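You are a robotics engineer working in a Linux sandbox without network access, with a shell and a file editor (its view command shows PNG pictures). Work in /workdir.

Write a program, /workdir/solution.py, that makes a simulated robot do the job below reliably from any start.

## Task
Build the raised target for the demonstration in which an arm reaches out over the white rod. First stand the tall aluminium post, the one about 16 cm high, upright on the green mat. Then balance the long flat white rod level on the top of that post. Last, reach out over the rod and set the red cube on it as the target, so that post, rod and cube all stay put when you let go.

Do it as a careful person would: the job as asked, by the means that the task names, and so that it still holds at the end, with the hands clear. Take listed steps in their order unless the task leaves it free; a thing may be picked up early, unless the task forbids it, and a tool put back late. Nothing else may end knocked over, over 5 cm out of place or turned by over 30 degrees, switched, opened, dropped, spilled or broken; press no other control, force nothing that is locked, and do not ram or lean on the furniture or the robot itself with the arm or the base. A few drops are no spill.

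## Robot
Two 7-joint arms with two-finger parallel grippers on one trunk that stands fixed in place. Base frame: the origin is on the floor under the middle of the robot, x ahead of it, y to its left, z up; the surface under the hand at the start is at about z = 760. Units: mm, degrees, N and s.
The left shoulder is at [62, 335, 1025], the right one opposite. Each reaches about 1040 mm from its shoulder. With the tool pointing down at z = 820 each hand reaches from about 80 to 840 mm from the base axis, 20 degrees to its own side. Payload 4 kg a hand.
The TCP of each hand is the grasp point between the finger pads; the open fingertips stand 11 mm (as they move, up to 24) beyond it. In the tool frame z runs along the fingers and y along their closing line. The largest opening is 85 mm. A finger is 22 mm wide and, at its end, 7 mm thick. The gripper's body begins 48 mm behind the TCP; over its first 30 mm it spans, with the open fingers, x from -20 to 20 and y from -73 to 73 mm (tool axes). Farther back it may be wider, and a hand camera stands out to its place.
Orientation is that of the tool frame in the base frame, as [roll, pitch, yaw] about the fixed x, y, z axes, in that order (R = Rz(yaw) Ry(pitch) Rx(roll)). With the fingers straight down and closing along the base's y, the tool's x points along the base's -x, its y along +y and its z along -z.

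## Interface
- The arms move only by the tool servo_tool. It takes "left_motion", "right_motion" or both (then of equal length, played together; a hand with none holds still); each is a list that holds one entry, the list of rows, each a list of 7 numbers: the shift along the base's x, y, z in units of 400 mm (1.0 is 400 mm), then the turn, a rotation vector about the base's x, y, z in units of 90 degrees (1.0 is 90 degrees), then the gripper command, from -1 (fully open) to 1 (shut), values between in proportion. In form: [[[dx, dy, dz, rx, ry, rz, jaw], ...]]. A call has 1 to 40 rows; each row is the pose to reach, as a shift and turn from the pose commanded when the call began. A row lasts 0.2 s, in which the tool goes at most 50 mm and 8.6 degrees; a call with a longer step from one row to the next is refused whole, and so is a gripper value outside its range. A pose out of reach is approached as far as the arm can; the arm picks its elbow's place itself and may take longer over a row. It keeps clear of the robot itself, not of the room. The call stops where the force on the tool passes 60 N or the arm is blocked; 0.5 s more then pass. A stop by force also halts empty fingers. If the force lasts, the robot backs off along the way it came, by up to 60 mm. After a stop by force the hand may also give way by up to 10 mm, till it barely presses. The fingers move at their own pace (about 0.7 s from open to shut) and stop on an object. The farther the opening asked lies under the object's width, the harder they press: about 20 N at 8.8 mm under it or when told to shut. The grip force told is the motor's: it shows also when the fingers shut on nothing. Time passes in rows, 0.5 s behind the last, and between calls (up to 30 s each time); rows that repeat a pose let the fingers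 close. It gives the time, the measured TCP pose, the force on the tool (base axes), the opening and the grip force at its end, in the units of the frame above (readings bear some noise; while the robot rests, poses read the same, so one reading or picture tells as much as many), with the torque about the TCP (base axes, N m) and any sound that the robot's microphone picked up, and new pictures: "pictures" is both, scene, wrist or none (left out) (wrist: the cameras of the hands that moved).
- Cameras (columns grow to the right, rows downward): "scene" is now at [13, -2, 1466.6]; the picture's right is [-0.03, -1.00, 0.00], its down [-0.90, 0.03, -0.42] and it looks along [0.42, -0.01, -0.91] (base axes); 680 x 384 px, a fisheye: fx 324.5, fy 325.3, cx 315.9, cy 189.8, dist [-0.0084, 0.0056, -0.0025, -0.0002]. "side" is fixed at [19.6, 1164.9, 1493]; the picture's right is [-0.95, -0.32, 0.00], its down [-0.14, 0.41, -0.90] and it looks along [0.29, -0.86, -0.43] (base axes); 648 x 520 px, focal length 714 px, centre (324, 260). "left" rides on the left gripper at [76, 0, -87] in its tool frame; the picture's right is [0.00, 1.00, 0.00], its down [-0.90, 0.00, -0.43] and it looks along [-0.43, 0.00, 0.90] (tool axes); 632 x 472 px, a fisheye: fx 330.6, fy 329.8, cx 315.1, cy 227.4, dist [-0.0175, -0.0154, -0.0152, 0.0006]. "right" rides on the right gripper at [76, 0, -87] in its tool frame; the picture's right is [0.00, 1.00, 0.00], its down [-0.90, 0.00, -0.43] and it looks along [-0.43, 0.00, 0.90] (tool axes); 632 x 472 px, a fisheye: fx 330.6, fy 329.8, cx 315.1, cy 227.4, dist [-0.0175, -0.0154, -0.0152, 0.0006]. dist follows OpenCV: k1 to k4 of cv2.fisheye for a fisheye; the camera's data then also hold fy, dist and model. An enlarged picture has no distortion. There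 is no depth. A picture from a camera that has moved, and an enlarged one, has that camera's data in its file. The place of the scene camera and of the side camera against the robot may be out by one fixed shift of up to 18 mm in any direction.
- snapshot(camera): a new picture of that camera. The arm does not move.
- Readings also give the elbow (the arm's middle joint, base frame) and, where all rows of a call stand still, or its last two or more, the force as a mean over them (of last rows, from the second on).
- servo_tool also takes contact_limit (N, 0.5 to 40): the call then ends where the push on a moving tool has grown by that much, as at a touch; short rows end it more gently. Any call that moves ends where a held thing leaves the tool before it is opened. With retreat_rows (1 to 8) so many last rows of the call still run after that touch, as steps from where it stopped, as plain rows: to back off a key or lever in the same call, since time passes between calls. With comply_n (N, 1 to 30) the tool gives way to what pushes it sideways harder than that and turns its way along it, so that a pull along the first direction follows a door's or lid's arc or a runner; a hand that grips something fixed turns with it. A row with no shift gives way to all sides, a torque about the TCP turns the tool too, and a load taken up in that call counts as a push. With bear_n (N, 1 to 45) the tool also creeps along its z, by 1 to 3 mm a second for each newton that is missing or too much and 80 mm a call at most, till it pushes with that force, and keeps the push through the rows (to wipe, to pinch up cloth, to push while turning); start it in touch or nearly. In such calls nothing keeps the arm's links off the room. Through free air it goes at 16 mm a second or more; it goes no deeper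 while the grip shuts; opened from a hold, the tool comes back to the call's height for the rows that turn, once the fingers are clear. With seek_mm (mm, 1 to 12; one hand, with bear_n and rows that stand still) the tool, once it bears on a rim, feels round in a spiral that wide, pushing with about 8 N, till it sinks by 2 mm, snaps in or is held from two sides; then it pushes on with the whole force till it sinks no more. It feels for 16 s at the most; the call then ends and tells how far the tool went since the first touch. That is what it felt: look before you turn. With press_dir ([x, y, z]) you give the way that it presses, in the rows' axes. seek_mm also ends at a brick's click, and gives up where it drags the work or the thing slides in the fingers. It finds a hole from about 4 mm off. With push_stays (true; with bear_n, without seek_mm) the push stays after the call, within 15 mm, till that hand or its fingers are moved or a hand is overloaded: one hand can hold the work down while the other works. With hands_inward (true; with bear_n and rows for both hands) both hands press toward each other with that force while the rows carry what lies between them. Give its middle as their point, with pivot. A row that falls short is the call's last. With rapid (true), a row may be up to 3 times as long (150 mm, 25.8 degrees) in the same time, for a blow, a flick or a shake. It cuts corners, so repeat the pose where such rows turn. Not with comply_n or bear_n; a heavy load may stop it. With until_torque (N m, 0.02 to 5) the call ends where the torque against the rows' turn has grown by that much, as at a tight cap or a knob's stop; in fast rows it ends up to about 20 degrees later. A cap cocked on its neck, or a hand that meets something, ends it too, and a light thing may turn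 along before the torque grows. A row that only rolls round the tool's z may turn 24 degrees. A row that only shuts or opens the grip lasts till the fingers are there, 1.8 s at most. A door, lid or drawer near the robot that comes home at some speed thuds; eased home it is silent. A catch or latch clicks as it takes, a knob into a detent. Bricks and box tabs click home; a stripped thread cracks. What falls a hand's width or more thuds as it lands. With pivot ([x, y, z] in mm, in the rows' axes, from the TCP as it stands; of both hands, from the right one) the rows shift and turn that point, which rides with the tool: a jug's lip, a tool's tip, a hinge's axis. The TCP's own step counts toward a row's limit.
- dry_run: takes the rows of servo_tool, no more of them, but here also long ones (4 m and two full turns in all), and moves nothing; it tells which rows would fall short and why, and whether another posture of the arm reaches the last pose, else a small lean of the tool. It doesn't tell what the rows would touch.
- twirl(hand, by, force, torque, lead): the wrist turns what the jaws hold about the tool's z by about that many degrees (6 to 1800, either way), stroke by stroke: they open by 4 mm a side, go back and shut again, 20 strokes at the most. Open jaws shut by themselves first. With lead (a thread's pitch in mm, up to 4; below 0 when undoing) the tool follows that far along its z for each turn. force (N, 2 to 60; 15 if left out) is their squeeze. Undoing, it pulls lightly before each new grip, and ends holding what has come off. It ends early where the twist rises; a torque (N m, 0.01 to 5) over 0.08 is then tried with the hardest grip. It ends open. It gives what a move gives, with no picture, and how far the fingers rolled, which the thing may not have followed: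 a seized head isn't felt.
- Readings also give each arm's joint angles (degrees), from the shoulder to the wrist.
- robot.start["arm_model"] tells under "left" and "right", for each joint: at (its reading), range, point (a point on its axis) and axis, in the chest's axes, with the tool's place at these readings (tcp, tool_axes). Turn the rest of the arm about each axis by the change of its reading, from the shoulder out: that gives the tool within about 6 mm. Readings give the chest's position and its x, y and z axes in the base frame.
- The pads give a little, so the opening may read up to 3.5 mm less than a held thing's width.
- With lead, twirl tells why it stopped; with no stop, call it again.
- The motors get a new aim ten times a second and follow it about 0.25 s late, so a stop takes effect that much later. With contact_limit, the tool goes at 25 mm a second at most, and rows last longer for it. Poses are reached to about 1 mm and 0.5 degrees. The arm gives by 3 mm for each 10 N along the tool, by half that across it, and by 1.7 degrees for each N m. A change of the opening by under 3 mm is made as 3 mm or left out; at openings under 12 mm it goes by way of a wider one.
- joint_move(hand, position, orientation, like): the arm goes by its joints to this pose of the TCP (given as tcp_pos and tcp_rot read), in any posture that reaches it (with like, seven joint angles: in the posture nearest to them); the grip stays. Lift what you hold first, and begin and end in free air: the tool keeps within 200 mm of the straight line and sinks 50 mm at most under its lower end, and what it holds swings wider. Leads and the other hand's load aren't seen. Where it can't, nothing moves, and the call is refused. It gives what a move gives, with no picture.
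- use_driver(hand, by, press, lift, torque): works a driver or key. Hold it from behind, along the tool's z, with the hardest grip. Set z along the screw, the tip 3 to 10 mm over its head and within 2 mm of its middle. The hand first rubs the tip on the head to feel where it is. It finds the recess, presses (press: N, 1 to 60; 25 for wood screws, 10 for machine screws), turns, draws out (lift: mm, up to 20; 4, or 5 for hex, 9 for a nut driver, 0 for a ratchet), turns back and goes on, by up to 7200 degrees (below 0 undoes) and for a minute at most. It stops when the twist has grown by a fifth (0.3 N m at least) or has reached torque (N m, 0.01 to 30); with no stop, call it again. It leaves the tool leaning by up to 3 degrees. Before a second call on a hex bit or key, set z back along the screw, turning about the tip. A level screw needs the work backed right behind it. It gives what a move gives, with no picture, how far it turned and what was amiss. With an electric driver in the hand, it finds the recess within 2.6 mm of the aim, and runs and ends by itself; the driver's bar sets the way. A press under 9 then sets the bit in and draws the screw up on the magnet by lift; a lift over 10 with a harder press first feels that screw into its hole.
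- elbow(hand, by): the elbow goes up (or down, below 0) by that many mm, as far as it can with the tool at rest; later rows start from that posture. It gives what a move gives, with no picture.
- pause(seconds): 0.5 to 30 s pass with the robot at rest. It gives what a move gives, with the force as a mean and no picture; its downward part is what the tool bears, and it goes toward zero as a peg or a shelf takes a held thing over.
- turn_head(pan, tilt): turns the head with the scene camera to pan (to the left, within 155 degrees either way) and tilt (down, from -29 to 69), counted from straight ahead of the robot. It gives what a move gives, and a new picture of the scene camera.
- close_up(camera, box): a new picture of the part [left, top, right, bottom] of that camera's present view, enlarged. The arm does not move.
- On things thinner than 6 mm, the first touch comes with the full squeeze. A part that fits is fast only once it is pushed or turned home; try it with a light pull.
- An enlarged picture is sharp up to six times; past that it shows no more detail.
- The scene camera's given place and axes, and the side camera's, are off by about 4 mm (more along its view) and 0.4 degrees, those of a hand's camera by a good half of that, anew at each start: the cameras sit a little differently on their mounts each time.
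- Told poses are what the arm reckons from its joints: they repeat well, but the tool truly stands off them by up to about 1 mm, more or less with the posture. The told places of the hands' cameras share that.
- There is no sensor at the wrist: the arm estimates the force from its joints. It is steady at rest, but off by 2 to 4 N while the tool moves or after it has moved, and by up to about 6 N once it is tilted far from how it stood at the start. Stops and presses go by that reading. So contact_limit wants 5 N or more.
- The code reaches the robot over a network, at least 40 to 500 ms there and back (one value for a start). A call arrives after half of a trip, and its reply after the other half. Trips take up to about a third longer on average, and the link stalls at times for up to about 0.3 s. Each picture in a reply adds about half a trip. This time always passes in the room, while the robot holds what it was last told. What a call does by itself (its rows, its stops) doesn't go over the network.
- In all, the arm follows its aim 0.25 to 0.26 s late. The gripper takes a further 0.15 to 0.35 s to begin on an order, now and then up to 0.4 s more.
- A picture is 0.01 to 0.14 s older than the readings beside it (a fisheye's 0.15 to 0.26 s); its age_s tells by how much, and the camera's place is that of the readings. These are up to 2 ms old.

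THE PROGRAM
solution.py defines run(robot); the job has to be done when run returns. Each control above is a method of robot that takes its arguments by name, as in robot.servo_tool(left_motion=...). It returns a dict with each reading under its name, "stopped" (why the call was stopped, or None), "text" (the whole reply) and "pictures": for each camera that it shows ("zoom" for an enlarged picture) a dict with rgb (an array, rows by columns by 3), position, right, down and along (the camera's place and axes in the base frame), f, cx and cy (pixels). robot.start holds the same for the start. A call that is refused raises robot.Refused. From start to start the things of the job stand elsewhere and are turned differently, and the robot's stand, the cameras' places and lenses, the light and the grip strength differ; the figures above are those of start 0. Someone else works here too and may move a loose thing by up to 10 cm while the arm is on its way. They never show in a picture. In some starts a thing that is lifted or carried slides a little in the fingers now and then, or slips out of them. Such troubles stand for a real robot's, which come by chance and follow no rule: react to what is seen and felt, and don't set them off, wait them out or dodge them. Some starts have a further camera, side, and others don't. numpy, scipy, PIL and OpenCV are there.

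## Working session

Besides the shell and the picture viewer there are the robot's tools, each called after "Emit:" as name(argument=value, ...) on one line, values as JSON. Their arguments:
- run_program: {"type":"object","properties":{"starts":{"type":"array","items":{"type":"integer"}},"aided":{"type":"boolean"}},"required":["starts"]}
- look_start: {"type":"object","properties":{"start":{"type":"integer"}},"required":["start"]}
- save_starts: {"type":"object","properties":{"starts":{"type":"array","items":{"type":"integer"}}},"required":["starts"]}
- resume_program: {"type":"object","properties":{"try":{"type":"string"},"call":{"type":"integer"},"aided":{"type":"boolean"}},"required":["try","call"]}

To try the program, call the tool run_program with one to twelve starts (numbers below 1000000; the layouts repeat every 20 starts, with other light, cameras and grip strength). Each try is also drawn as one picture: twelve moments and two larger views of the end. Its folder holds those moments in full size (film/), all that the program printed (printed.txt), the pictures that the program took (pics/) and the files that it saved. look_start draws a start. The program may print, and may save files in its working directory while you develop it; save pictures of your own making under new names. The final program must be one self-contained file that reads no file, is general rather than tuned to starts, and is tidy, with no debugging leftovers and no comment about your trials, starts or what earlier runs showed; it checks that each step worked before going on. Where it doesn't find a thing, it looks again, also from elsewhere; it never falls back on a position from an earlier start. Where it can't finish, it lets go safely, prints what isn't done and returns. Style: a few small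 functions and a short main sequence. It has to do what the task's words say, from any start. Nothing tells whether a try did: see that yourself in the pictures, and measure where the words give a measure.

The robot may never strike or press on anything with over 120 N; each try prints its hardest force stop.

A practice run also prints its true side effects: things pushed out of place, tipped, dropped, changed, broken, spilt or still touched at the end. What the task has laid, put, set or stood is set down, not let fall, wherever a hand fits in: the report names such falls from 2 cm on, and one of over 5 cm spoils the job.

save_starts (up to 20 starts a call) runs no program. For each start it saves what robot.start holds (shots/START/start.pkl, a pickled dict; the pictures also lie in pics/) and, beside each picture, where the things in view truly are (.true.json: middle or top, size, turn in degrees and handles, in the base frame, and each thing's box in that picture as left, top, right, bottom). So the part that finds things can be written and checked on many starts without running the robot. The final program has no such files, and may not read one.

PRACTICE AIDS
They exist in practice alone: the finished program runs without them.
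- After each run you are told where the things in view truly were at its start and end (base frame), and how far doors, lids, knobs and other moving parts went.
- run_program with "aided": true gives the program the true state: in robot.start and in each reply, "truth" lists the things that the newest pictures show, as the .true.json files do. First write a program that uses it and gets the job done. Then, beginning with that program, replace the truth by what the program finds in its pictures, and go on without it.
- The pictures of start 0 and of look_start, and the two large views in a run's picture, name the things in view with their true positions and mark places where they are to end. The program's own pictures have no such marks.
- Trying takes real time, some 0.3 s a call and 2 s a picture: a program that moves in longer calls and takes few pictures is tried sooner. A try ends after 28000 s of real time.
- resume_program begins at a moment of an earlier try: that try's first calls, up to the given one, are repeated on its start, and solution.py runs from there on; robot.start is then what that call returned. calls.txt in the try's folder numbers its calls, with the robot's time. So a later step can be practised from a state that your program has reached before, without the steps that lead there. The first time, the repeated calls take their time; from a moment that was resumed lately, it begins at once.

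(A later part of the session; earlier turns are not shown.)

```bash
cd /workdir && cat -n dev/core.py | sed -n 1,330p
```

```text
     1	"""Stand the post on the mat, balance the rod on the post and set the cube on the rod.
     2	
     3	A pose is [x, y, z, yaw, pitch] in mm and degrees, the pitch tipping the top toward the yaw.
     4	A hand's x points to its camera and its z up the wrist; the rod is long in x, the post in z.
     5	"""
     6	import itertools
     7	
     8	import cv2
     9	import numpy as np
    10	from numpy.linalg import norm
    11	from scipy.spatial.transform import Rotation
    12	
    13	TABLE, MAT, TRAVEL_HEIGHT = 760.0, 763.0, 1040.0
    14	WORK_MIDDLE, WORK_EXTENT = np.array([630.0, 20, TABLE]), np.array([440, 460])
    15	SHOULDERS = {"right": np.array([62.0, -335, 1025]), "left": np.array([62.0, 335, 1025])}
    16	SIZES = {"post": np.array([40, 40, 160]), "rod": np.array([454, 40, 8]), "cube": np.array([30, 30, 30])}
    17	SUPPORTS = {"rod": "post", "cube": "rod"}
    18	PITCHES = {"post": [(0, 0), (90, 90)], "rod": [(0, 0), (2, 40)], "cube": [(0, 0)]}
    19	LEANS = {"post": (0, 20, 40, 55, 70, 85), "rod": (0, 12, 24), "cube": (0, 15, 30, 45, 55)}
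    20	ATTEMPTS = 14
    21	RANDOM = np.random.default_rng(0)
    22	
    23	
    24	class Setback(Exception):
    25	    """A step did not work, and the table has to be looked at anew."""
    26	
    27	
    28	def require(condition, complaint):
    29	    if not condition:
    30	        raise Setback(complaint)
    31	
    32	
    33	# Poses
    34	
    35	def wrap(angle, period=360):
    36	    return (angle + period / 2) % period - period / 2
    37	
    38	
    39	def axes(pose):
    40	    return Rotation.from_euler("yz", pose[..., :2:-1], degrees=True)
    41	
    42	
    43	def shifted(pose, own=(0, 0, 0), up=0):
    44	    return np.r_[pose[:3] + axes(pose).apply(own) + [0, 0, up], pose[3:]]
    45	
    46	
    47	def at_height(pose, z):
    48	    return np.r_[pose[:2], z, pose[3:]]
    49	
    50	
    51	def offset(pose, origin):
    52	    return axes(origin).inv().apply(pose[..., :3] - origin[:3])
    53	
    54	
    55	def carried(rider, old, new):
    56	    """Where the rider gets to as something fixed to it goes from the old pose to the new."""
    57	    return np.r_[shifted(new, offset(rider, old))[:3], rider[3:] + new[3:] - old[3:]]
    58	
    59	
    60	def apart(a, b):
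    61	    return norm(a[..., :2] - b[..., :2], axis=-1)
    62	
    63	
    64	def half_height(kind, pitch):
    65	    length, _, height = SIZES[kind]
    66	    return (length * np.abs(np.sin(np.radians(pitch))) + height * np.abs(np.cos(np.radians(pitch)))) / 2
    67	
    68	
    69	def corners(kind, pose, margin):
    70	    box = np.array(list(itertools.product((-1, 1), repeat=3))) * (SIZES[kind] / 2 + margin)
    71	    return pose[:3] + axes(pose).apply(box)
    72	
    73	
    74	def namings(kind, pose):
    75	    """The poses that a symmetric thing has all at once."""
    76	    if kind == "rod":
    77	        return [pose, np.r_[pose[:3], pose[3] + 180, -pose[4]]]
    78	    return [pose + [0, 0, 0, turn, 0] for turn in range(0, 360, 180 if pose[4] > 45 else 90)]
    79	
    80	
    81	# Vision: the edges of a thing's known shape are fitted to those in a picture
    82	
    83	def edge(line, normal, spacing, behind=(0, 0, 0), signed=True):
    84	    """Samples of a line with its bright side on the left, seen while `behind` faces away."""
    85	    rows = []
    86	    for a, b in zip(np.array(line[:-1], float), np.array(line[1:], float)):
    87	        count = max(1, round(norm(b - a) / spacing))
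    88	        rows += [[*(a + (b - a) * (i + 0.5) / count), *(b - a) / norm(b - a), *normal, *behind, signed]
    89	                 for i in range(count)]
    90	    return np.array(rows)
    91	
    92	
    93	def copies(edges, axis, angles):
    94	    turns = [Rotation.from_euler(axis, angle, degrees=True) for angle in angles]
    95	    return np.vstack([np.c_[turn.apply(edges[:, :12].reshape(-1, 3)).reshape(-1, 12), edges[:, 12]]
    96	                      for turn in turns])
    97	
    98	
    99	def post_edges():
   100	    slot = [(20, -4.1), (15.7, -4.1), (15.7, -10), (13.2, -10), (7.8, -4.4)]
   101	    slot += [(x, -y) for x, y in slot[::-1]]
   102	    hole = [(12.8, 12.8), (12.8, 17.8), (17.8, 17.8), (17.8, 12.8), (12.8, 12.8)]
   103	    bore = [(0, 3.4), (2.4, 2.4), (3.4, 0)]
   104	    end = [edge([(x, y, 80) for x, y in line], (0, 0, 1), 4) for line in (slot, hole, bore)]
   105	    side = [edge([(20, -4.1, -78), (20, -4.1, 78)], (1, 0, 0), 8),
   106	            edge([(20, 19.6, -78), (20, 19.6, 78)], (1, 0, 0), 16, signed=False),
   107	            edge([(20, -19, 80), (20, -5, 80)], (1, 0, 0), 7, signed=False),
   108	            edge([(20, 5, 80), (20, 19, 80)], (1, 0, 0), 7, signed=False)]
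   109	    return copies(copies(np.vstack(end + side), "z", (0, 90, 180, 270)), "x", (0, 180))
   110	
   111	
   112	def rod_edges():
   113	    """The flanks and ends of the bright band that the rod is from afar."""
   114	    side = edge([(-205, -17, 0), (205, -17, 0)], (0, 0, 1), 5)
   115	    end = edge([(227, -16, -1), (227, 16, -1)], (0, 0, 1), 1.6)
   116	    return copies(np.vstack([side, end]), "z", (0, 180))
   117	
   118	
   119	def rim_edges():
   120	    """The rod's sharp rims around its middle."""
   121	    return copies(edge([(-90, -20, 4), (90, -20, 4)], (0, 0, 1), 3), "z", (0, 180))
   122	
   123	
   124	def cube_edges():
   125	    outline = edge([(-13, -14.8, 14.8), (13, -14.8, 14.8)], (0, 0, 1), 4, behind=(0, -1, 0))
   126	    face = copies(outline, "z", (0, 90, 180, 270))
   127	    return np.vstack([copies(face, "x", (0, 90, 180, 270)), copies(face, "y", (90, 270))])
   128	
   129	
   130	EDGES = {"post": post_edges(), "rod": rod_edges(), "rod's middle": rim_edges(), "cube": cube_edges()}
   131	BLURS = {"post": (2.5, 1.2, 0.5), "rod": (4, 3), "rod's middle": (1, 0.5), "cube": (2.5, 1.2, 0.5)}
   132	LEAST_SCORES = {"post": 0.42, "rod": 0.52, "rod's middle": 0.3, "cube": 0.55}
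   133	
   134	
   135	def camera_axes(picture):
   136	    return np.array([picture["right"], picture["down"], picture["along"]])
   137	
   138	
   139	def pixels(picture, x, y, z):
   140	    """Columns and rows of points that are given in the camera's axes."""
   141	    if picture.get("model") == "fisheye":
   142	        radius = np.sqrt(x * x + y * y) + 1e-6
   143	        angle = np.arctan2(radius, z)
   144	        scale = angle * np.polyval(np.float32([*picture["dist"][::-1], 1]), angle * angle) / radius
   145	    else:
   146	        scale = 1 / np.maximum(z, 1)
   147	    return (picture["cx"] + picture["f"] * x * scale,
   148	            picture["cy"] + picture.get("fy", picture["f"]) * y * scale)
   149	
   150	
   151	def project(picture, points):
   152	    local = (points - picture["position"]) @ camera_axes(picture).T
   153	    return np.stack(pixels(picture, *np.moveaxis(local, -1, 0)), -1).astype(np.float32)
   154	
   155	
   156	def sample(image, picture, points):
   157	    return cv2.remap(np.float32(image), project(picture, points), None, cv2.INTER_LINEAR)
   158	
   159	
   160	def snapshot(robot, camera):
   161	    return dict(robot.snapshot(camera=camera)["pictures"][camera], camera=camera)
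   162	
   163	
   164	def enlarged(robot, picture, points):
   165	    """A close-up of the part of a snapshot that shows the points."""
   166	    spots, size = project(picture, points), np.array(picture["rgb"].shape[1::-1])
   167	    box = np.r_[np.clip(spots.min(0), 0, size - 40), np.clip(spots.max(0), 40, size)]
   168	    return robot.close_up(camera=picture["camera"], box=box.astype(int).tolist())["pictures"]["zoom"]
   169	
   170	
   171	def edge_field(picture, model, pose, blur_mm):
   172	    """The gradient of redness or brightness, scaled so that faint edges count almost as much as strong ones."""
   173	    r, g, b = np.moveaxis(np.float32(picture["rgb"]), -1, 0)
   174	    if model == "cube":
   175	        image = 0.15 * np.clip(2.5 * (r - np.maximum(g, b)) / (r + 12) - 0.3, 0, 1)
   176	    else:
   177	        image = np.log(r + g + b + 45)
   178	    blur = max(0.9, blur_mm * picture["f"] / norm(pose[:3] - picture["position"]))
   179	    field = blur * np.dstack(np.gradient(cv2.GaussianBlur(image, (0, 0), blur))[::-1])
   180	    peak = cv2.dilate(norm(field, axis=2), np.ones((2 * int(blur) + 3,) * 2))
   181	    return np.float32(field / (peak[..., None] + 0.008))
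   182	
   183	
   184	def match(picture, field, model, poses, samples=None):
   185	    """For each pose, how well the edges lie on those of the picture: 1 at best, 0 by chance."""
   186	    edges = np.random.default_rng(0).permutation(EDGES[model])[:samples]
   187	    turn = np.float32(camera_axes(picture) @ axes(poses).as_matrix()).swapaxes(0, 1)
   188	    centre = np.float32(camera_axes(picture) @ (poses[:, :3] - picture["position"]).T)[..., None]
   189	    point, tangent, normal, behind = (turn @ np.float32(edges[:, i:i + 3].T) for i in (0, 3, 6, 9))
   190	    point += centre
   191	    u, v = pixels(picture, *point)
   192	    du, dv = np.subtract(pixels(picture, *(point + tangent)), (u, v))
   193	    gu, gv = np.moveaxis(cv2.remap(field, u, v, cv2.INTER_LINEAR), -1, 0)
   194	    across, along = (gu * dv - gv * du, gu * du + gv * dv) / (np.sqrt(du * du + dv * dv) + 1e-6)
   195	    if model == "rod":
   196	        return np.minimum(across[:, edges[:, 1] > 0].mean(1), across[:, edges[:, 1] < 0].mean(1))
   197	    fit = np.where(edges[:, 12] > 0, across, np.abs(across) - np.abs(along))
   198	    sight = point / norm(centre, axis=0)
   199	    weight = np.clip(-5 * (sight * normal).sum(0), 0, 1) * ((sight * behind).sum(0) >= 0)
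   200	    return (fit * weight).sum(1) / (weight.sum(1) + 1e-6)
   201	
   202	
   203	def scattered(pose, offsets):
   204	    """The poses at these offsets (along, across, up, yaw, pitch) from a pose."""
   205	    turn = Rotation.from_euler("z", pose[3], degrees=True)
   206	    return pose + np.c_[turn.apply(offsets[:, :3]), offsets[:, 3:]]
   207	
   208	
   209	def refine(picture, model, guess, limits):
   210	    """The score and pose of the best fit within the limits (along, across, up, yaw, pitch)."""
   211	    mean, cover = np.zeros(5), np.eye(5) / 4
   212	    for blur in BLURS[model]:
   213	        field = edge_field(picture, model, guess, blur)
   214	        cover = cover + np.eye(5) / 200
   215	        for count in (400, 160, 160, 160, 160, 160):
   216	            trials = np.clip(RANDOM.multivariate_normal(mean, cover, count), -1, 1)
   217	            best = trials[match(picture, field, model, scattered(guess, trials * limits)).argsort()[-16:]]
   218	            cover = 0.3 * cover + 0.7 * (best - mean).T @ (best - mean) / len(best)
   219	            mean = best.mean(0)
   220	    pose = scattered(guess, mean[None] * limits)
   221	    return match(picture, field, model, pose)[0], pose[0]
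   222	
   223	
   224	def measure(picture, model, guess, limits):
   225	    score, pose = refine(picture, model, guess, limits)
   226	    require(score > LEAST_SCORES[model], f"the {model} is not where it was expected")
   227	    return pose
   228	
   229	
   230	def shortlist(picture, kind, poses):
   231	    """The few distinct ones among many poses that fit the picture best."""
   232	    field = edge_field(picture, kind, poses.mean(0), BLURS[kind][0])
   233	    for samples, keep in ((24 if kind == "rod" else 48, 2000), (300, 300)):
   234	        parts = np.array_split(poses, len(poses) // 1000 + 1)
   235	        scores = np.concatenate([match(picture, field, kind, part, samples) for part in parts])
   236	        poses = poses[scores.argsort()[:-keep:-1]]
   237	    chosen = []
   238	    while len(poses) and len(chosen) < 4:
   239	        chosen.append(poses[0])
   240	        poses = poses[(np.abs(offset(poses, poses[0])) > SIZES[kind] / 2).any(1)]
   241	    return chosen
   242	
   243	
   244	def search(picture, kind, floor, extent, pitches, closer=None):
   245	    """The pose of a thing resting within extent of the point floor, or None; closer gives a better picture."""
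   246	    count = 200000
   247	    pitch = RANDOM.uniform(*pitches, count)
   248	    poses = np.c_[floor[:2] + extent * RANDOM.uniform(-1, 1, (count, 2)), floor[2] + half_height(kind, pitch),
   249	                  RANDOM.uniform(-180, 180, count), pitch]
   250	    limits = {"post": (20, 20, 20, 20), "rod": (100, 14, 14, 3), "cube": (12, 12, 10, 45)}[kind]
   251	    limits += (min(5, np.ptp(pitches)),)
   252	    score, pose = max((refine(picture, kind, guess, limits) for guess in shortlist(picture, kind, poses)),
   253	                      key=lambda fit: fit[0])
   254	    if closer:
   255	        score, pose = refine(closer(corners(kind, pose, 50)), kind, pose, np.divide(limits, 2))
   256	    if score < LEAST_SCORES[kind]:
   257	        return None
   258	    ray = pose[:3] - picture["position"]
   259	    return np.r_[pose[:3] + ray * (floor[2] + half_height(kind, pose[4]) - pose[2]) / ray[2], pose[3:]]
   260	
   261	
   262	# Arms
   263	
   264	class Hand:
   265	    """One arm, moved from pose to pose."""
   266	
   267	    def __init__(self, robot, name):
   268	        self.robot, self.name, self.shoulder = robot, name, SHOULDERS[name]
   269	        self.opening, self.taken_at = 85, None
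   270	        self.pose = np.array([0, 0, 0, -120 * np.sign(self.shoulder[1]), 0])
   271	        self.note(robot.start)
   272	
   273	    def note(self, reply):
   274	        tool = Rotation.from_euler("xyz", reply[self.name + "_tcp_rot"], degrees=True)
   275	        self.turn = tool * Rotation.from_euler("x", 180, degrees=True)
   276	        m = self.turn.as_matrix()
   277	        yaw, pitch = np.degrees(np.arctan2([-m[0, 1], -m[2, 0]], [m[1, 1], m[2, 2]]))
   278	        self.pose = np.r_[reply[self.name + "_tcp_pos"], self.pose[3] + wrap(yaw - self.pose[3]), pitch]
   279	        self.width, self.elbow = reply[self.name + "_gripper_width"], reply[self.name + "_elbow"]
   280	
   281	    def motion(self, poses):
   282	        rows, last = [], np.zeros(3)
   283	        for pose in poses:
   284	            turn = (axes(pose) * self.turn.inv()).as_rotvec(degrees=True)
   285	            last = min(turn, turn * (1 - 360 / max(norm(turn), 1e-6)), key=lambda way: norm(way - last))
   286	            rows.append([*(pose[:3] - self.pose[:3]) / 400, *last / 90, 1 - 2 * self.opening / 85])
   287	        return {self.name + "_motion": [np.array(rows).tolist()]}
   288	
   289	    def servo(self, poses, **options):
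   290	        """Follows the poses and tells why the arm stopped early, if it did."""
   291	        reply = self.robot.servo_tool(**self.motion(poses), **options)
   292	        self.pose = poses[len(poses) // 2]
   293	        self.note(reply)
   294	        return reply["stopped"]
   295	
   296	    def can_follow(self, path):
   297	        poses = [pose for a, b in zip([self.pose] + path, path)
   298	                 for pose in np.linspace(a, b, int(norm((b - a)[3:]) // 45) + 2)[1:]]
   299	        return "fall short" not in self.robot.dry_run(**self.motion(poses))["text"]
   300	
   301	    def move(self, goal, step=45, **options):
   302	        way = goal - self.pose
   303	        count = int(1.5 * max(norm(way[:3]) / step, norm(way[3:]) / 7.5)) + 1
   304	        share = np.linspace(0, 1, count + 1)[1:, None]
   305	        for poses in np.array_split(self.pose + way * share ** 2 * (3 - 2 * share), (count + 29) // 30):
   306	            stopped = self.servo(poses, **options)
   307	            require(not stopped, stopped)
   308	            if self.elbow[2] < 1020:
   309	                self.note(self.robot.elbow(hand=self.name, by=200))
   310	
   311	    def feel(self, expected):
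   312	        """Goes straight down to a touch; where that comes early, it tries a little to either side."""
   313	        for aside in (0, 3, -3, 0):
   314	            goal = shifted(expected, (0, aside, 0), up=-14)
   315	            self.move(at_height(goal, min(self.pose[2] + 3, expected[2] + 18)), 20)
   316	            count = int((self.pose[2] - goal[2]) / 1.2) + 1
   317	            touched = self.servo(np.linspace(self.pose, goal, count + 1)[1:], contact_limit=7)
   318	            if self.pose[2] < expected[2] + 4:
   319	                break
   320	        return bool(touched)
   321	
   322	    def grip(self, opening):
   323	        self.opening = opening
   324	        self.servo([self.pose] * 4)
   325	
   326	    def route(self, goal):
   327	        """Out along the fingers to a safe height, across, and down to the goal."""
   328	        if norm(goal - self.pose) < 70:
   329	            return [goal]
   330	        z = max(TRAVEL_HEIGHT, goal[2])
```

```bash
cd /workdir && cat -n dev/core.py | sed -n 330,640p; cat dev/wrapper.py; cat dev/mk.sh
```

```text
   330	        z = max(TRAVEL_HEIGHT, goal[2])
   331	        out = shifted(self.pose, (0, 0, max(0, z - self.pose[2]) / 2))
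   332	        return [at_height(out, max(out[2], z)), at_height(shifted(goal, (0, 0, (z - goal[2]) / 3)), z), goal]
   333	
   334	    def travel(self, goal):
   335	        for pose in self.route(goal):
   336	            if norm(pose - self.pose) > 2:
   337	                self.move(pose)
   338	
   339	    def let_go(self, opening):
   340	        self.grip(opening)
   341	        self.taken_at = None
   342	        self.move(shifted(self.pose, (0, 0, 80)), 20)
   343	
   344	    def put_back(self):
   345	        """Returns what the hand holds to where it was taken."""
   346	        try:
   347	            if apart(self.taken_at, self.pose) > 10:
   348	                z = max(self.taken_at[2] + 60, self.pose[2] + 20)
   349	                self.move(at_height(self.pose, z), 25)
   350	                self.move(at_height(self.taken_at, z), 30)
   351	            self.feel(self.taken_at)
   352	        finally:
   353	            self.let_go(65)
   354	
   355	    def park(self):
   356	        """Moves aside empty-handed, into a posture with the elbow up."""
   357	        if self.taken_at is not None and self.width > 25:
   358	            self.put_back()
   359	        self.taken_at = None
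   360	        goal = np.array([380, 580 * np.sign(self.shoulder[1]), 1080, 0, 0])
   361	        if norm(goal - self.pose) > 10:
   362	            self.travel(goal)
   363	            self.note(self.robot.joint_move(hand=self.name, position=goal[:3].tolist(), orientation=[180, 0, 0],
   364	                                            like=[-38, 13, 0, 88, 0, 78, 38]))
   365	
   366	
   367	# The table as a whole
   368	
   369	class Scene:
   370	    """Where the things are, and which of them have been set down in their places."""
   371	
   372	    def __init__(self, robot):
   373	        self.robot, self.hands = robot, [Hand(robot, name) for name in SHOULDERS]
   374	        self.things, self.placed = {}, {}
   375	        self.grid = np.stack(np.mgrid[350:1120:4, -350:550:4, MAT:MAT + 1], -1)[:, :, 0]
   376	
   377	    def survey(self):
   378	        """Looks over the table with the hands clear, and forgets the places that no longer hold."""
   379	        for hand in self.hands:
   380	            hand.park()
   381	        self.robot.turn_head(pan=0, tilt=53)
   382	        self.view, self.things, done = snapshot(self.robot, "scene"), {}, {}
   383	        for kind in SIZES:
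   384	            self.find(kind, self.view)
   385	        self.map_table()
   386	        for kind, pose in self.placed.items():
   387	            if kind not in self.things or norm((self.things[kind] - pose)[[0, 1, 2, 4]]) > 40 or not self.in_place(kind):
   388	                break
   389	            done[kind] = pose
   390	        self.placed = done
   391	        self.things.update(done)
   392	
   393	    def find(self, kind, picture):
   394	        places = [(WORK_MIDDLE, WORK_EXTENT, pitches) for pitches in PITCHES[kind]]
   395	        support = self.things.get(SUPPORTS.get(kind))
   396	        if support is not None and support[2] > TABLE + 60:
   397	            places.insert(0, (shifted(support, up=80 if kind == "rod" else 0)[:3], 40, (0, 0)))
   398	        for place in places:
   399	            pose = search(picture, kind, *place, closer=lambda points: enlarged(self.robot, picture, points))
   400	            if pose is not None:
   401	                self.things[kind] = pose
   402	                return True
   403	        return False
   404	
   405	    def find_from_elsewhere(self, kind):
   406	        for hand, x in itertools.product(self.hands, (600, 400)):
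   407	            side = np.sign(hand.shoulder[1])
   408	            hand.travel(np.array([x, 300 * side, 1100, -45 * side, -15]))
   409	            found = self.find(kind, snapshot(self.robot, hand.name))
   410	            hand.park()
   411	            if found:
   412	                return
   413	        raise Setback(f"the {kind} is nowhere to be seen")
   414	
   415	    def map_table(self):
   416	        """Marks dark obstacles in the view, and on a grid the room to the mat's rim and to things on it."""
   417	        r, g, b = np.moveaxis(cv2.GaussianBlur(np.float32(self.view["rgb"]), (0, 0), 1), -1, 0)
   418	        green, grey = (g > 1.5 * r + 8) & (g > 0.75 * b), r + g + b
   419	        dark = (grey < 0.5 * np.median(sample(grey, self.view, self.grid))) & ~green
   420	        self.obstacles = cv2.GaussianBlur(np.float32(dark), (0, 0), 4)
   421	        mat = cv2.medianBlur(np.uint8(sample(green, self.view, self.grid) > 0.5), 5)
   422	        require(mat.any(), "the green mat is nowhere to be seen")
   423	        cv2.fillConvexPoly(mat, cv2.convexHull(cv2.findNonZero(mat)), 1)
   424	        free = np.uint8(green)
   425	        if "post" in self.things:
   426	            outline = cv2.convexHull(np.int32(project(self.view, corners("post", self.things["post"], 10))))
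   427	            cv2.fillConvexPoly(free, outline, 1)
   428	        free = mat & cv2.medianBlur(np.uint8(sample(free, self.view, self.grid) > 0.5), 3)
   429	        self.to_rim, self.room = (4 * cv2.distanceTransform(area, cv2.DIST_L2, 5) for area in (mat, free))
   430	
   431	    def in_place(self, kind):
   432	        pose = self.things[kind]
   433	        if kind == "post":
   434	            return self.to_rim.flat[apart(self.grid, pose).argmin()] > 30
   435	        return pose[2] > MAT + 150 and apart(pose, self.things[SUPPORTS[kind]]) < 25
   436	
   437	    def goal(self, kind):
   438	        """Where a thing belongs: the post on a free part of the mat in easy reach, the others over it."""
   439	        if kind != "post":
   440	            return shifted(self.things[SUPPORTS[kind]], up=84 if kind == "rod" else 13)
   441	        cost = np.minimum(*(apart(self.grid, shoulder) for shoulder in SHOULDERS.values()))
   442	        cost += 20 * np.maximum(0, 62 - self.room)
   443	        for other, distance in (("cube", 220), ("rod", 140)):
   444	            if other in self.things:
   445	                cost += np.maximum(0, distance - apart(self.grid, self.things[other]))
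   446	        return np.r_[self.grid.reshape(-1, 3)[cost.argmin()] + [0, 0, 80], 0, 0]
   447	
   448	
   449	# Planning
   450	
   451	def grasp(kind, pose, lean):
   452	    """The pose of a hand that holds the thing, leaning back by that angle."""
   453	    cos, sin = np.cos(np.radians(lean)), np.sin(np.radians(lean))
   454	    lowest = 32 if kind == "post" else -4
   455	    return shifted(pose, (-12 * sin, 0, lowest + 24 * cos + 11 * sin)) - [0, 0, 0, 0, lean]
   456	
   457	
   458	def lookout(kind, pick):
   459	    """A pose clear above a grasp, from which the hand's camera sees the whole thing."""
   460	    if kind == "rod":
   461	        return np.r_[pick[:2], pick[2] + 235, pick[3], -18]
   462	    return shifted(pick, (0, 0, 105), up=70 * abs(np.sin(np.radians(pick[4]))))
   463	
   464	
   465	def gap(kind, pose, centres, radii):
   466	    """How far balls stay from a thing."""
   467	    outside = np.maximum(0, np.abs(offset(centres, pose)) - SIZES[kind] / 2)
   468	    return (norm(outside, axis=1) - radii).min()
   469	
   470	
   471	HAND_BALLS = np.array([(0, side * y, z, r) for side in (-1, 1) for y, z, r in ((39, -8, 13), (49, 28, 22), (45, 60, 28))]
   472	                      + [(0, 0, 110, 42), (-48, 0, 100, 28), (80, 0, 98, 25), (58, 25, 155, 26), (58, -25, 155, 26),
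   473	                         (0, 0, 170, 46), (0, 0, 240, 48), (0, 0, 310, 55)], float)
   474	
   475	
   476	def strain(scene, hand, pose, others):
   477	    """How awkward a hand's pose is: for its reach, the table, the other things and obstacles."""
   478	    centres, radii = pose[:3] + axes(pose).apply(HAND_BALLS[:, :3]), HAND_BALLS[:, 3]
   479	    reach = norm(centres[-1] - hand.shoulder)
   480	    cost = max(0, reach - 680) + 50 * max(0, reach - 730) + max(0, 330 - reach)
   481	    gaps = [gap(kind, scene.things[kind], centres, radii) for kind in others if kind in scene.things]
   482	    gaps.append((centres[:, 2] - radii - TABLE)[6:].min())
   483	    cost += sum(0.3 * max(0, 30 - each) ** 2 for each in gaps)
   484	    return cost + 20 * sample(scene.obstacles, scene.view, centres[None]).sum()
   485	
   486	
   487	def facing(hand, pose):
   488	    """The pose with its yaw counted the short way from the arm's direction, and the cost of that twist."""
   489	    ahead = np.degrees(np.arctan2(*(pose[:2] - hand.shoulder[:2])[::-1]))
   490	    twist = wrap(pose[3] - ahead)
   491	    return np.r_[pose[:3], ahead + twist, pose[4]], 0.1 * abs(twist) + 2 * max(0, abs(twist) - 130)
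   492	
   493	
   494	def picks(scene, hand, kind, lean):
   495	    others = set(SIZES) - {kind}
   496	    for pose in namings(kind, scene.things[kind]):
   497	        pose, cost = facing(hand, pose)
   498	        pick = grasp(kind, pose, lean)
   499	        yield cost + sum(strain(scene, hand, at, others) for at in (pick, lookout(kind, pick))), pose
   500	
   501	
   502	def places(scene, hand, kind, lean, goal):
   503	    for turn in range(0, 360, 180 if kind == "cube" else 15):
   504	        pose, cost = facing(hand, goal + [0, 0, 0, turn, 0])
   505	        if kind == "rod":
   506	            cost += 60 * abs(np.cos(np.radians(pose[3])))
   507	            if "cube" in scene.things:
   508	                cost += 2 * max(0, 140 - gap(kind, pose, at_height(scene.things["cube"], pose[2])[None], 0))
   509	        yield cost + strain(scene, hand, shifted(grasp(kind, pose, lean), up=30), ()), pose
   510	
   511	
   512	def carry_path(hand, kind, pick, place):
   513	    """The hand's way from a grasp to high over its place: toward the robot first, turning last."""
   514	    z = max(pick[2], place[2]) + (80 if kind == "post" else 45)
   515	    overreach = max(0, apart(pick, hand.shoulder) - 930)
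   516	    inward = np.r_[(hand.shoulder - pick[:3])[:2] * overreach / apart(pick, hand.shoulder), 0, 0, 0]
   517	    start = shifted(pick + inward, (0, 0, 40 * (kind == "cube")), up=12)
   518	    if kind == "post":
   519	        bend = np.r_[min(start[0], place[0]), start[1], z, (pick[3] + place[3]) / 2, place[4]]
   520	    else:
   521	        if kind == "rod":
   522	            place = shifted(place, (0, 85 * np.sign(offset(hand.shoulder, place)[1]), 0))
   523	        bend = np.r_[place[:2], z, pick[3:]]
   524	    return [start, at_height(start, z), bend, at_height(place, z)]
   525	
   526	
   527	def plan(scene, kind, whim):
   528	    """The hand, its lean and the thing's poses before and after, for the easiest way that is in reach."""
   529	    options, goal = [], scene.goal(kind)
   530	    for hand, lean in itertools.product(scene.hands, LEANS[kind]):
   531	        ends = sorted(places(scene, hand, kind, lean, goal), key=lambda option: option[0])[:2]
   532	        for (start_cost, start), (end_cost, end) in itertools.product(picks(scene, hand, kind, lean), ends):
   533	            cost = start_cost + end_cost + (5 if kind == "rod" else 0.6) * lean + 0.15 * abs(end[3] - start[3])
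   534	            options.append((cost + whim * RANDOM.random(), hand, lean, start, end))
   535	    for _, hand, lean, start, end in sorted(options, key=lambda option: option[0])[:20]:
   536	        pick, place = grasp(kind, start, lean), grasp(kind, end, lean)
   537	        if hand.can_follow(hand.route(lookout(kind, pick)) + [pick] + carry_path(hand, kind, pick, place) + [place]):
   538	            return hand, lean, start, end
   539	    raise Setback(f"the {kind} is out of reach")
   540	
   541	
   542	# Steps
   543	
   544	def approach(scene, kind, whim):
   545	    """Brings a hand over the thing, planning anew until its camera finds the thing as planned."""
   546	    for _ in range(4):
   547	        hand, lean, start, end = plan(scene, kind, whim)
   548	        for other in scene.hands:
   549	            if other is not hand:
   550	                other.park()
   551	        hand.opening = 85 if kind == "post" else 68
   552	        hand.travel(lookout(kind, grasp(kind, start, lean)))
   553	        pitch, play = abs(start[4]), 6 if 0 < abs(start[4]) < 90 else 0
   554	        floor = shifted(start, up=-half_height(kind, pitch))
   555	        seen = search(snapshot(scene.robot, hand.name), kind, floor, 130, (max(0, pitch - play), pitch + play))
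   556	        require(seen is not None, f"the {kind} is gone from where it was seen")
   557	        scene.things[kind] = seen
   558	        seen = min(namings(kind, seen), key=lambda pose: abs(wrap(pose[3] - start[3])))
   559	        seen = np.r_[seen[:3], start[3] + wrap(seen[3] - start[3]), seen[4]]
   560	        if norm(seen - start) < 12:
   561	            return hand, lean, seen, end
   562	    raise Setback(f"the {kind} does not stay in one place")
   563	
   564	
   565	def take(scene, hand, kind, lean, pose):
   566	    """Closes in on the thing, looking on the way, and grips it. Gives its pose in the grip."""
   567	    model, limits = ("rod's middle", (0, 10, 6, 3, 0)) if kind == "rod" else (kind, (7, 7, 7, 6, 0))
   568	    hand.move(shifted(grasp(kind, pose, lean), (0, 0, 55)), 30)
   569	    pose = at_height(measure(snapshot(scene.robot, hand.name), model, pose, limits), pose[2])
   570	    pick = grasp(kind, pose, lean)
   571	    hand.move(shifted(pick, up=10 * (kind == "rod")), contact_limit=8)
   572	    measure(snapshot(scene.robot, hand.name), model, pose, limits)
   573	    if kind == "rod":
   574	        hand.grip(56)
   575	        hand.move(shifted(hand.pose, up=3.5) if hand.feel(pick) else pick)
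   576	    require(norm(hand.pose - pick) < 9, f"the hand does not get to the {kind}")
   577	    hand.grip(0)
   578	    if abs(hand.width - SIZES[kind][1]) > 4:
   579	        hand.let_go(70)
   580	        raise Setback(f"the grip on the {kind} failed")
   581	    hand.taken_at = hand.pose
   582	    return np.r_[shifted(pose, (0, offset(hand.pose, pose)[1], 0))[:3], hand.pose[3], pose[4]]
   583	
   584	
   585	def put(scene, hand, kind, held, end):
   586	    """Lowers the held thing by feel onto its place and lets go."""
   587	    if kind == "post":
   588	        held = measure(snapshot(scene.robot, hand.name), "post", held, (12, 4, 14, 3, 12))
   589	    elif kind == "rod":
   590	        post = scene.placed.pop("post")
   591	        end = np.r_[measure(snapshot(scene.robot, hand.name), "post", post, (10, 10, 8, 6, 0))[:2], end[2:]]
   592	        scene.placed["post"] = np.r_[end[:2], post[2:]]
   593	    place = carried(hand.pose, held, end)
   594	    hand.move(at_height(place, hand.pose[2]), 20)
   595	    require(apart(hand.pose, place) < 4, f"the place for the {kind} is out of reach")
   596	    require(hand.feel(place) and hand.pose[2] < place[2] + 14, f"the {kind} does not come to rest on its place")
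   597	    require(hand.width > 25, f"the {kind} slipped out")
   598	    left = at_height(carried(end, place, hand.pose), end[2])
   599	    hand.let_go(SIZES[kind][1] + 24)
   600	    scene.placed[kind] = np.r_[left[:4], 0]
   601	
   602	
   603	def transfer(scene, kind, whim):
   604	    if kind not in scene.things:
   605	        scene.find_from_elsewhere(kind)
   606	    hand, lean, start, end = approach(scene, kind, whim)
   607	    start = take(scene, hand, kind, lean, start)
   608	    pick = hand.pose
   609	    for pose in carry_path(hand, kind, pick, carried(pick, start, end)):
   610	        hand.move(pose, 30)
   611	    put(scene, hand, kind, carried(start, pick, hand.pose), end)
   612	
   613	
   614	def run(robot):
   615	    scene, setbacks = Scene(robot), 0
   616	    for attempt in range(ATTEMPTS + 1):
   617	        try:
   618	            scene.survey()
   619	            undone = [kind for kind in SIZES if kind not in scene.placed]
   620	            if not undone or attempt == ATTEMPTS:
   621	                break
   622	            transfer(scene, undone[0], whim=10 * max(0, setbacks - 1))
   623	        except (Setback, robot.Refused) as setback:
   624	            setbacks += 1
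   625	            print("Setback:", setback)
   626	    undone = [kind for kind in SIZES if kind not in scene.placed]
   627	    print("Not in place: " + ", ".join(undone) if undone else "Post, rod and cube are in place.")


# ---- development logging (not part of the final program)
import pickle, sys, time, traceback
np.set_printoptions(suppress=True, precision=1, linewidth=220)
_N = {"post": "aluminium profile post", "rod": "white rod", "cube": "red cube"}
_LOG, _T, _OUT = [], {}, []
def _say(*a): _OUT.append(" ".join(str(x) for x in a))
def _where():
    return ">".join(f.name for f in traceback.extract_stack() if f.name in ("survey", "find_from_elsewhere", "approach", "take", "aim_post", "aim_rod", "aim_cube", "put", "put_back", "park", "verify", "turn_over"))
class _Proxy:
    def __init__(s, r): s.r = r; s.start = r.start; s.Refused = r.Refused; s.n = 0
    def __getattr__(s, name):
        def call(**k):
            s.n += 1
            r = getattr(s.r, name)(**k)
            for t in r.get("truth") or []:
                for kind, n in _N.items():
                    if t["name"] == n:
                        new = np.r_[t["centre"], t["yaw"], t["tilt"]]
                        if kind not in _T or np.abs(new - _T[kind]).max() > 1.5: _say("   TRUTH", kind, new)
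                        _T[kind] = new
            if name in ("snapshot", "close_up"):
                for c, p in r["pictures"].items():
                    p["id"] = len(_LOG)
                    _LOG.append(dict(tag=_where() + ("_zoom" if c == "zoom" else ""), cam=k["camera"], pic=p, truth=dict(_T), call=s.n,
                                     **{a: b for a, b in r.items() if "tcp" in a or "width" in a}))
            elif name == "dry_run":
                if "fall short" in r["text"]: _say("   dry", list(k)[0], r["text"][:160])
            elif name != "turn_head":
                h = k.get("hand") or list(k)[0].split("_")[0]
                _say(f"#{s.n} {r['clock']:.1f} {_where()} {name} {h}", np.array(r[h + "_tcp_pos"]), np.array(r[h + "_tcp_rot"]).round(), "w", r[h + "_gripper_width"], "F", np.array(r[h + "_contact_force"]).round(),
                     "e", round(r[h + "_elbow"][2]), "lim" if "contact_limit" in k else "", (r["stopped"] or "")[:90])
            return r
        return call
_refine = refine
def refine(picture, model, guess, limits):
    score, pose = _refine(picture, model, guess, limits)
    kind = {"rod's middle": "rod"}.get(model, model)
    err = ""
    if kind in _T:
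        t = _T[kind]; err = np.r_[offset(pose, np.r_[t[:3], t[3] + wrap(pose[3] - t[3], 360) // 90 * 0, 0]) if kind == "rod" else pose[:3] - t[:3], wrap(pose[3] - t[3], 180 if kind == "rod" else 90)]
    _say(f"   fit {_where()} pic{picture.get('id')} {model} {score:.2f}", pose, "err", err)
    return score, pose
_plan = plan
def plan(scene, kind, *a):
    out = _plan(scene, kind, *a); _say("PLAN", kind, out[0].name, *out[1:]); return out
_print = print
def print(*a):
    _say("PRINT", *a); _print(*[str(x)[:110] for x in a])
_run = run
def run(robot):
    try:
        robot = _Proxy(robot)
        if "_before" in globals(): _before(robot)
        _run(robot)
    finally:
        open("log.txt", "w").write("\n".join(_OUT) + "\n")
        for e in _LOG: e["pic"] = dict(e["pic"], rgb=cv2.imencode(".png", e["pic"]["rgb"])[1])
        pickle.dump(_LOG, open("log.pkl", "wb"))
#!/bin/sh
cd /workdir; cat dev/core.py dev/wrapper.py "$@" > solution.py; python -m py_compile solution.py && wc -l dev/core.py
```

```bash
cd /workdir && cat dev/summ.py dev/fits.py dev/show.py dev/over.py dev/load.py dev/t7.py; ls dev runs shots | head -100
```

```text
import sys,re,glob,numpy as np
from collections import defaultdict
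for d in sys.argv[1:]:
    L=open(d+'/log.txt').read().split('\n'); best=defaultdict(dict); T={}
    print('==',d)
    for i,l in enumerate(L):
        m=re.match(r"\s+fit (\S+) pic(\d+) (.+?) (-?\d\.\d\d) ",l)
        if m:
            k=(m[1],m[3]); best[k][m[2]]=max(best[k].get(m[2],-1),float(m[4]))
        m=re.match(r"\s+TRUTH (\w+) \[(.*)\]",l)
        if m: T[m[1]]=np.array(m[2].split(),float)
        if l.startswith('PLAN'): print('  ',re.sub(r'\.\d|(?<=\d)\.| +(?= )','',l))
        if l.startswith('PRINT Setback'):
            prev=[x for x in L[:i] if x.startswith('#')][-1]
            print('   !',l[15:90].replace('the commanded pose is',''),'|',re.sub(' +',' ',prev)[:60],'|',' '.join('%s%s'%(k,v.astype(int).tolist()) for k,v in T.items()))
    print('   scores',' '.join('%s:%s %d-%d'%(k[0][:4],k[1][:6],100*min(v.values()),100*max(v.values())) for k,v in best.items() if k[0]!='survey'))
    if len(T)==3:
        a=np.radians(T['rod'][3]); R=np.array([[np.cos(a),np.sin(a)],[-np.sin(a),np.cos(a)]])
        print('   end: post z/tilt',T['post'][[2,4]],'rod-post',(R@(T['rod'][:2]-T['post'][:2])).round(1),T['rod'][[2,4]],'cube-rod',(R@(T['cube'][:2]-T['rod'][:2])).round(1),T['cube'][[2,4]])
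import sys,re,glob,numpy as np
from collections import defaultdict
sys.path.insert(0,'dev')
import pickle
R=defaultdict(list)
for d in sys.argv[1:]:
    L=pickle.load(open(d+'/log.pkl','rb')); best={}
    for l in open(d+'/log.txt'):
        m=re.match(r"\s+fit (\S+) pic(\d+) (.+?) (-?\d\.\d\d) \[(.*?)\] err \[(.*)\]",l)
        if m:
            k=(m[1],int(m[2]),m[3]); v=(float(m[4]),np.array(m[5].split(),float),np.array(m[6].split(),float))
            if k not in best or v[0]>best[k][0]: best[k]=v
    for (w,i,model),(s,pose,err) in best.items():
        e=L[i]; ok=np.linalg.norm(err[:3])<45
        cov=model=='post' and e['truth'].get('rod',np.zeros(5))[2]>900 and w!='put'
        R[w.replace('find_from_elsewhere','else'),model,'zoom' if 'zoom' in e['tag'] else 'raw','lying' if abs(pose[4])>60 else 'lean' if abs(pose[4])>0 and w!='put' else '',('TRUE'+(' covered' if cov else '')) if ok else 'false'].append(s)
for k in sorted(R): v=np.array(R[k])*100; print(' '.join(k).ljust(42),len(v),np.percentile(v,[0,10,50,90,100]).astype(int))
import sys,pickle,cv2,re
sys.path.insert(0,'dev')
from mont import mont
L=pickle.load(open(sys.argv[1]+'/log.pkl','rb'))
pat=sys.argv[2] if len(sys.argv)>2 else '.'
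ims=[]
ids=[int(x) for x in pat.split(',')] if re.fullmatch(r'[\d,]+',pat) else None
for i,e in enumerate(L):
    if (i in ids) if ids else re.search(pat,e['tag']):
        im=cv2.imdecode(e['pic']['rgb'],1)[:,:,::-1].copy(); cv2.putText(im,f"{i} {e['tag']} {e['cam']}",(5,25),0,.9,(0,0,255),2); ims.append(im)
mont('dev/a.png',ims,int(sys.argv[3]) if len(sys.argv)>3 else 4,int(sys.argv[4]) if len(sys.argv)>4 else 440)
import sys,re,pickle; sys.path.insert(0,'dev')
from core import *
from load import load
from mont import mont
def draw(e,model,pose,txt,crop=None):
    im=e['pic']['rgb'][...,::-1].copy(); P=project(e['pic'],pose[:3]+axes(pose).apply(EDGES[model][:,:3]))
    for u,v in P:
        if 0<=u<im.shape[1] and 0<=v<im.shape[0]: im[int(v),int(u)]=(0,0,255)
    if crop:
        c=P.mean(0).astype(int); x=np.clip(c[0]-crop,0,im.shape[1]-2*crop); y=np.clip(c[1]-crop,0,im.shape[0]-2*crop); im=im[y:y+2*crop,x:x+2*crop].copy()
    cv2.putText(im,txt,(5,18),0,.55,(0,255,255),2); return im
def fits(d):
    best={}
    for l in open(d+'/log.txt'):
        m=re.match(r"\s+fit (\S+) pic(\d+) (.+?) (-?\d\.\d\d) \[(.*?)\] err \[(.*)\]",l)
        if m:
            pose=np.array(m[5].split(),float); k=(m[1],int(m[2]),m[3],abs(pose[4])>60); v=(float(m[4]),pose,np.array(m[6].split(),float))
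            if k not in best or v[0]>best[k][0]: best[k]=v
    return best
if __name__=='__main__':
    ims=[]
    for d in sys.argv[1:]:
        L=load(d); F=[(k,v) for k,v in fits(d).items() if k[2]=='post' and k[3]]
        tr=[x for x in F if norm(x[1][2][:3])<45 and L[x[0][1]]['truth']['post'][4]>60]
        fa=sorted([x for x in F if norm(x[1][2][:3])>45],key=lambda x:-x[1][0])[:6:3]
        for k,v in tr+fa: ims.append(draw(L[k[1]],'post',v[1],'%s %d %.2f'%(k[0][:8],k[1],v[0]),170))
    mont('dev/a.png',ims,5)
import pickle,cv2,glob
def load(f):
    L=pickle.load(open(f if f.endswith('pkl') else f+'/log.pkl','rb'))
    for e in L: e['pic']['rgb']=cv2.imdecode(e['pic']['rgb'],1)
    return L
import sys,re,pickle,glob; sys.path.insert(0,'dev')
import core
from core import *
from load import load
from over import fits
from collections import defaultdict
import os
if not os.path.exists('dev/postset.pkl'):
    C=defaultdict(list)
    for d in sorted(glob.glob('runs/006*')):
        L=load(d); n=defaultdict(int)
        for (w,i,model,ly),(s,pose,err) in sorted(fits(d).items(),key=lambda x:-x[1][0]):
            if model!='post': continue
            e=L[i]; ok=norm(err[:3])<45 and (ly==(e['truth']['post'][4]>60)); cov=e['truth']['rod'][2]>900 and w!='put'
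            k=(w[:6],'zoom' if 'zoom' in e['tag'] else 'raw','lying' if ly else '',('TRUE'+(' cov' if cov else '')) if ok else 'false')
            n[k]+=1
            if n[k] in (1,3,6): C[k].append((e['pic'],pose,e['truth']))
    pickle.dump(dict(C),open('dev/postset.pkl','wb'))
C=pickle.load(open('dev/postset.pkl','rb'))
def mk(f):
    def edge_field(picture, model, pose, blur_mm):
        r, g, b = np.moveaxis(np.float32(picture["rgb"]), -1, 0)
        image=f(r,g,b)
        blur = max(0.9, blur_mm * picture["f"] / norm(pose[:3] - picture["position"]))
        field = blur * np.dstack(np.gradient(cv2.GaussianBlur(image, (0, 0), blur))[::-1])
        peak = cv2.dilate(norm(field, axis=2), np.ones((2 * int(blur) + 3,) * 2))
        return np.float32(field / (peak[..., None] + 0.008))
    return edge_field
V={'sum':lambda r,g,b:np.log(r+g+b+45),'r18':lambda r,g,b:np.log(np.maximum(r,18)+15),'r28':lambda r,g,b:np.log(np.maximum(r,28)+15)}
EDGES['foot']=EDGES['post'][(np.abs(EDGES['post'][:,5])>.9)&(EDGES['post'][:,2]<40)|(EDGES['post'][:,2]==-80)&(EDGES['post'][:,12]==0)]; BLURS['foot']=BLURS['post']
for k in sorted(C)[int(sys.argv[1])::2]:
    out=[]
    for name,f in V.items():
        core.edge_field=mk(f)
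        v=np.array([refine(p,'foot' if 'cov' in k[3] else 'post',pose,(8,8,8,6,0))[0] for p,pose,_ in C[k][:12]])*100
        out.append(name+str(np.percentile(v,[0,50,100]).astype(int)))
    print(' '.join(k).ljust(32),len(C[k]),*out,flush=True)
dev:
a.png
aided.py
core.py
fits.py
geo.py
load.py
m_left_0.png
m_left_1.png
m_left_2.png
m_left_3.png
m_right_0.png
m_right_1.png
m_right_2.png
m_right_3.png
m_scene_0.png
m_scene_1.png
m_scene_2.png
m_scene_3.png
m_side_0.png
m_side_1.png
m_side_2.png
m_side_3.png
mk.sh
mont.py
o.txt
o2.txt
over.py
postset.pkl
rect.py
rodset.pkl
rodset.py
show.py
summ.py
t1.py
t2.py
t3.py
t4.py
t5.py
t6.py
t7.py
tg.py
tl.py
vis.py
wrapper.py

runs:
002_start1
003_start0
004_start1
004_start10
004_start2
004_start3
004_start4
004_start7
005_start5
005_start6
006_start11
006_start12
006_start13
006_start6
006_start8
006_start9

shots:
0
1
10
11
12
13
14
15
16
17
18
19
2
3
4
5
6
7
8
9
```

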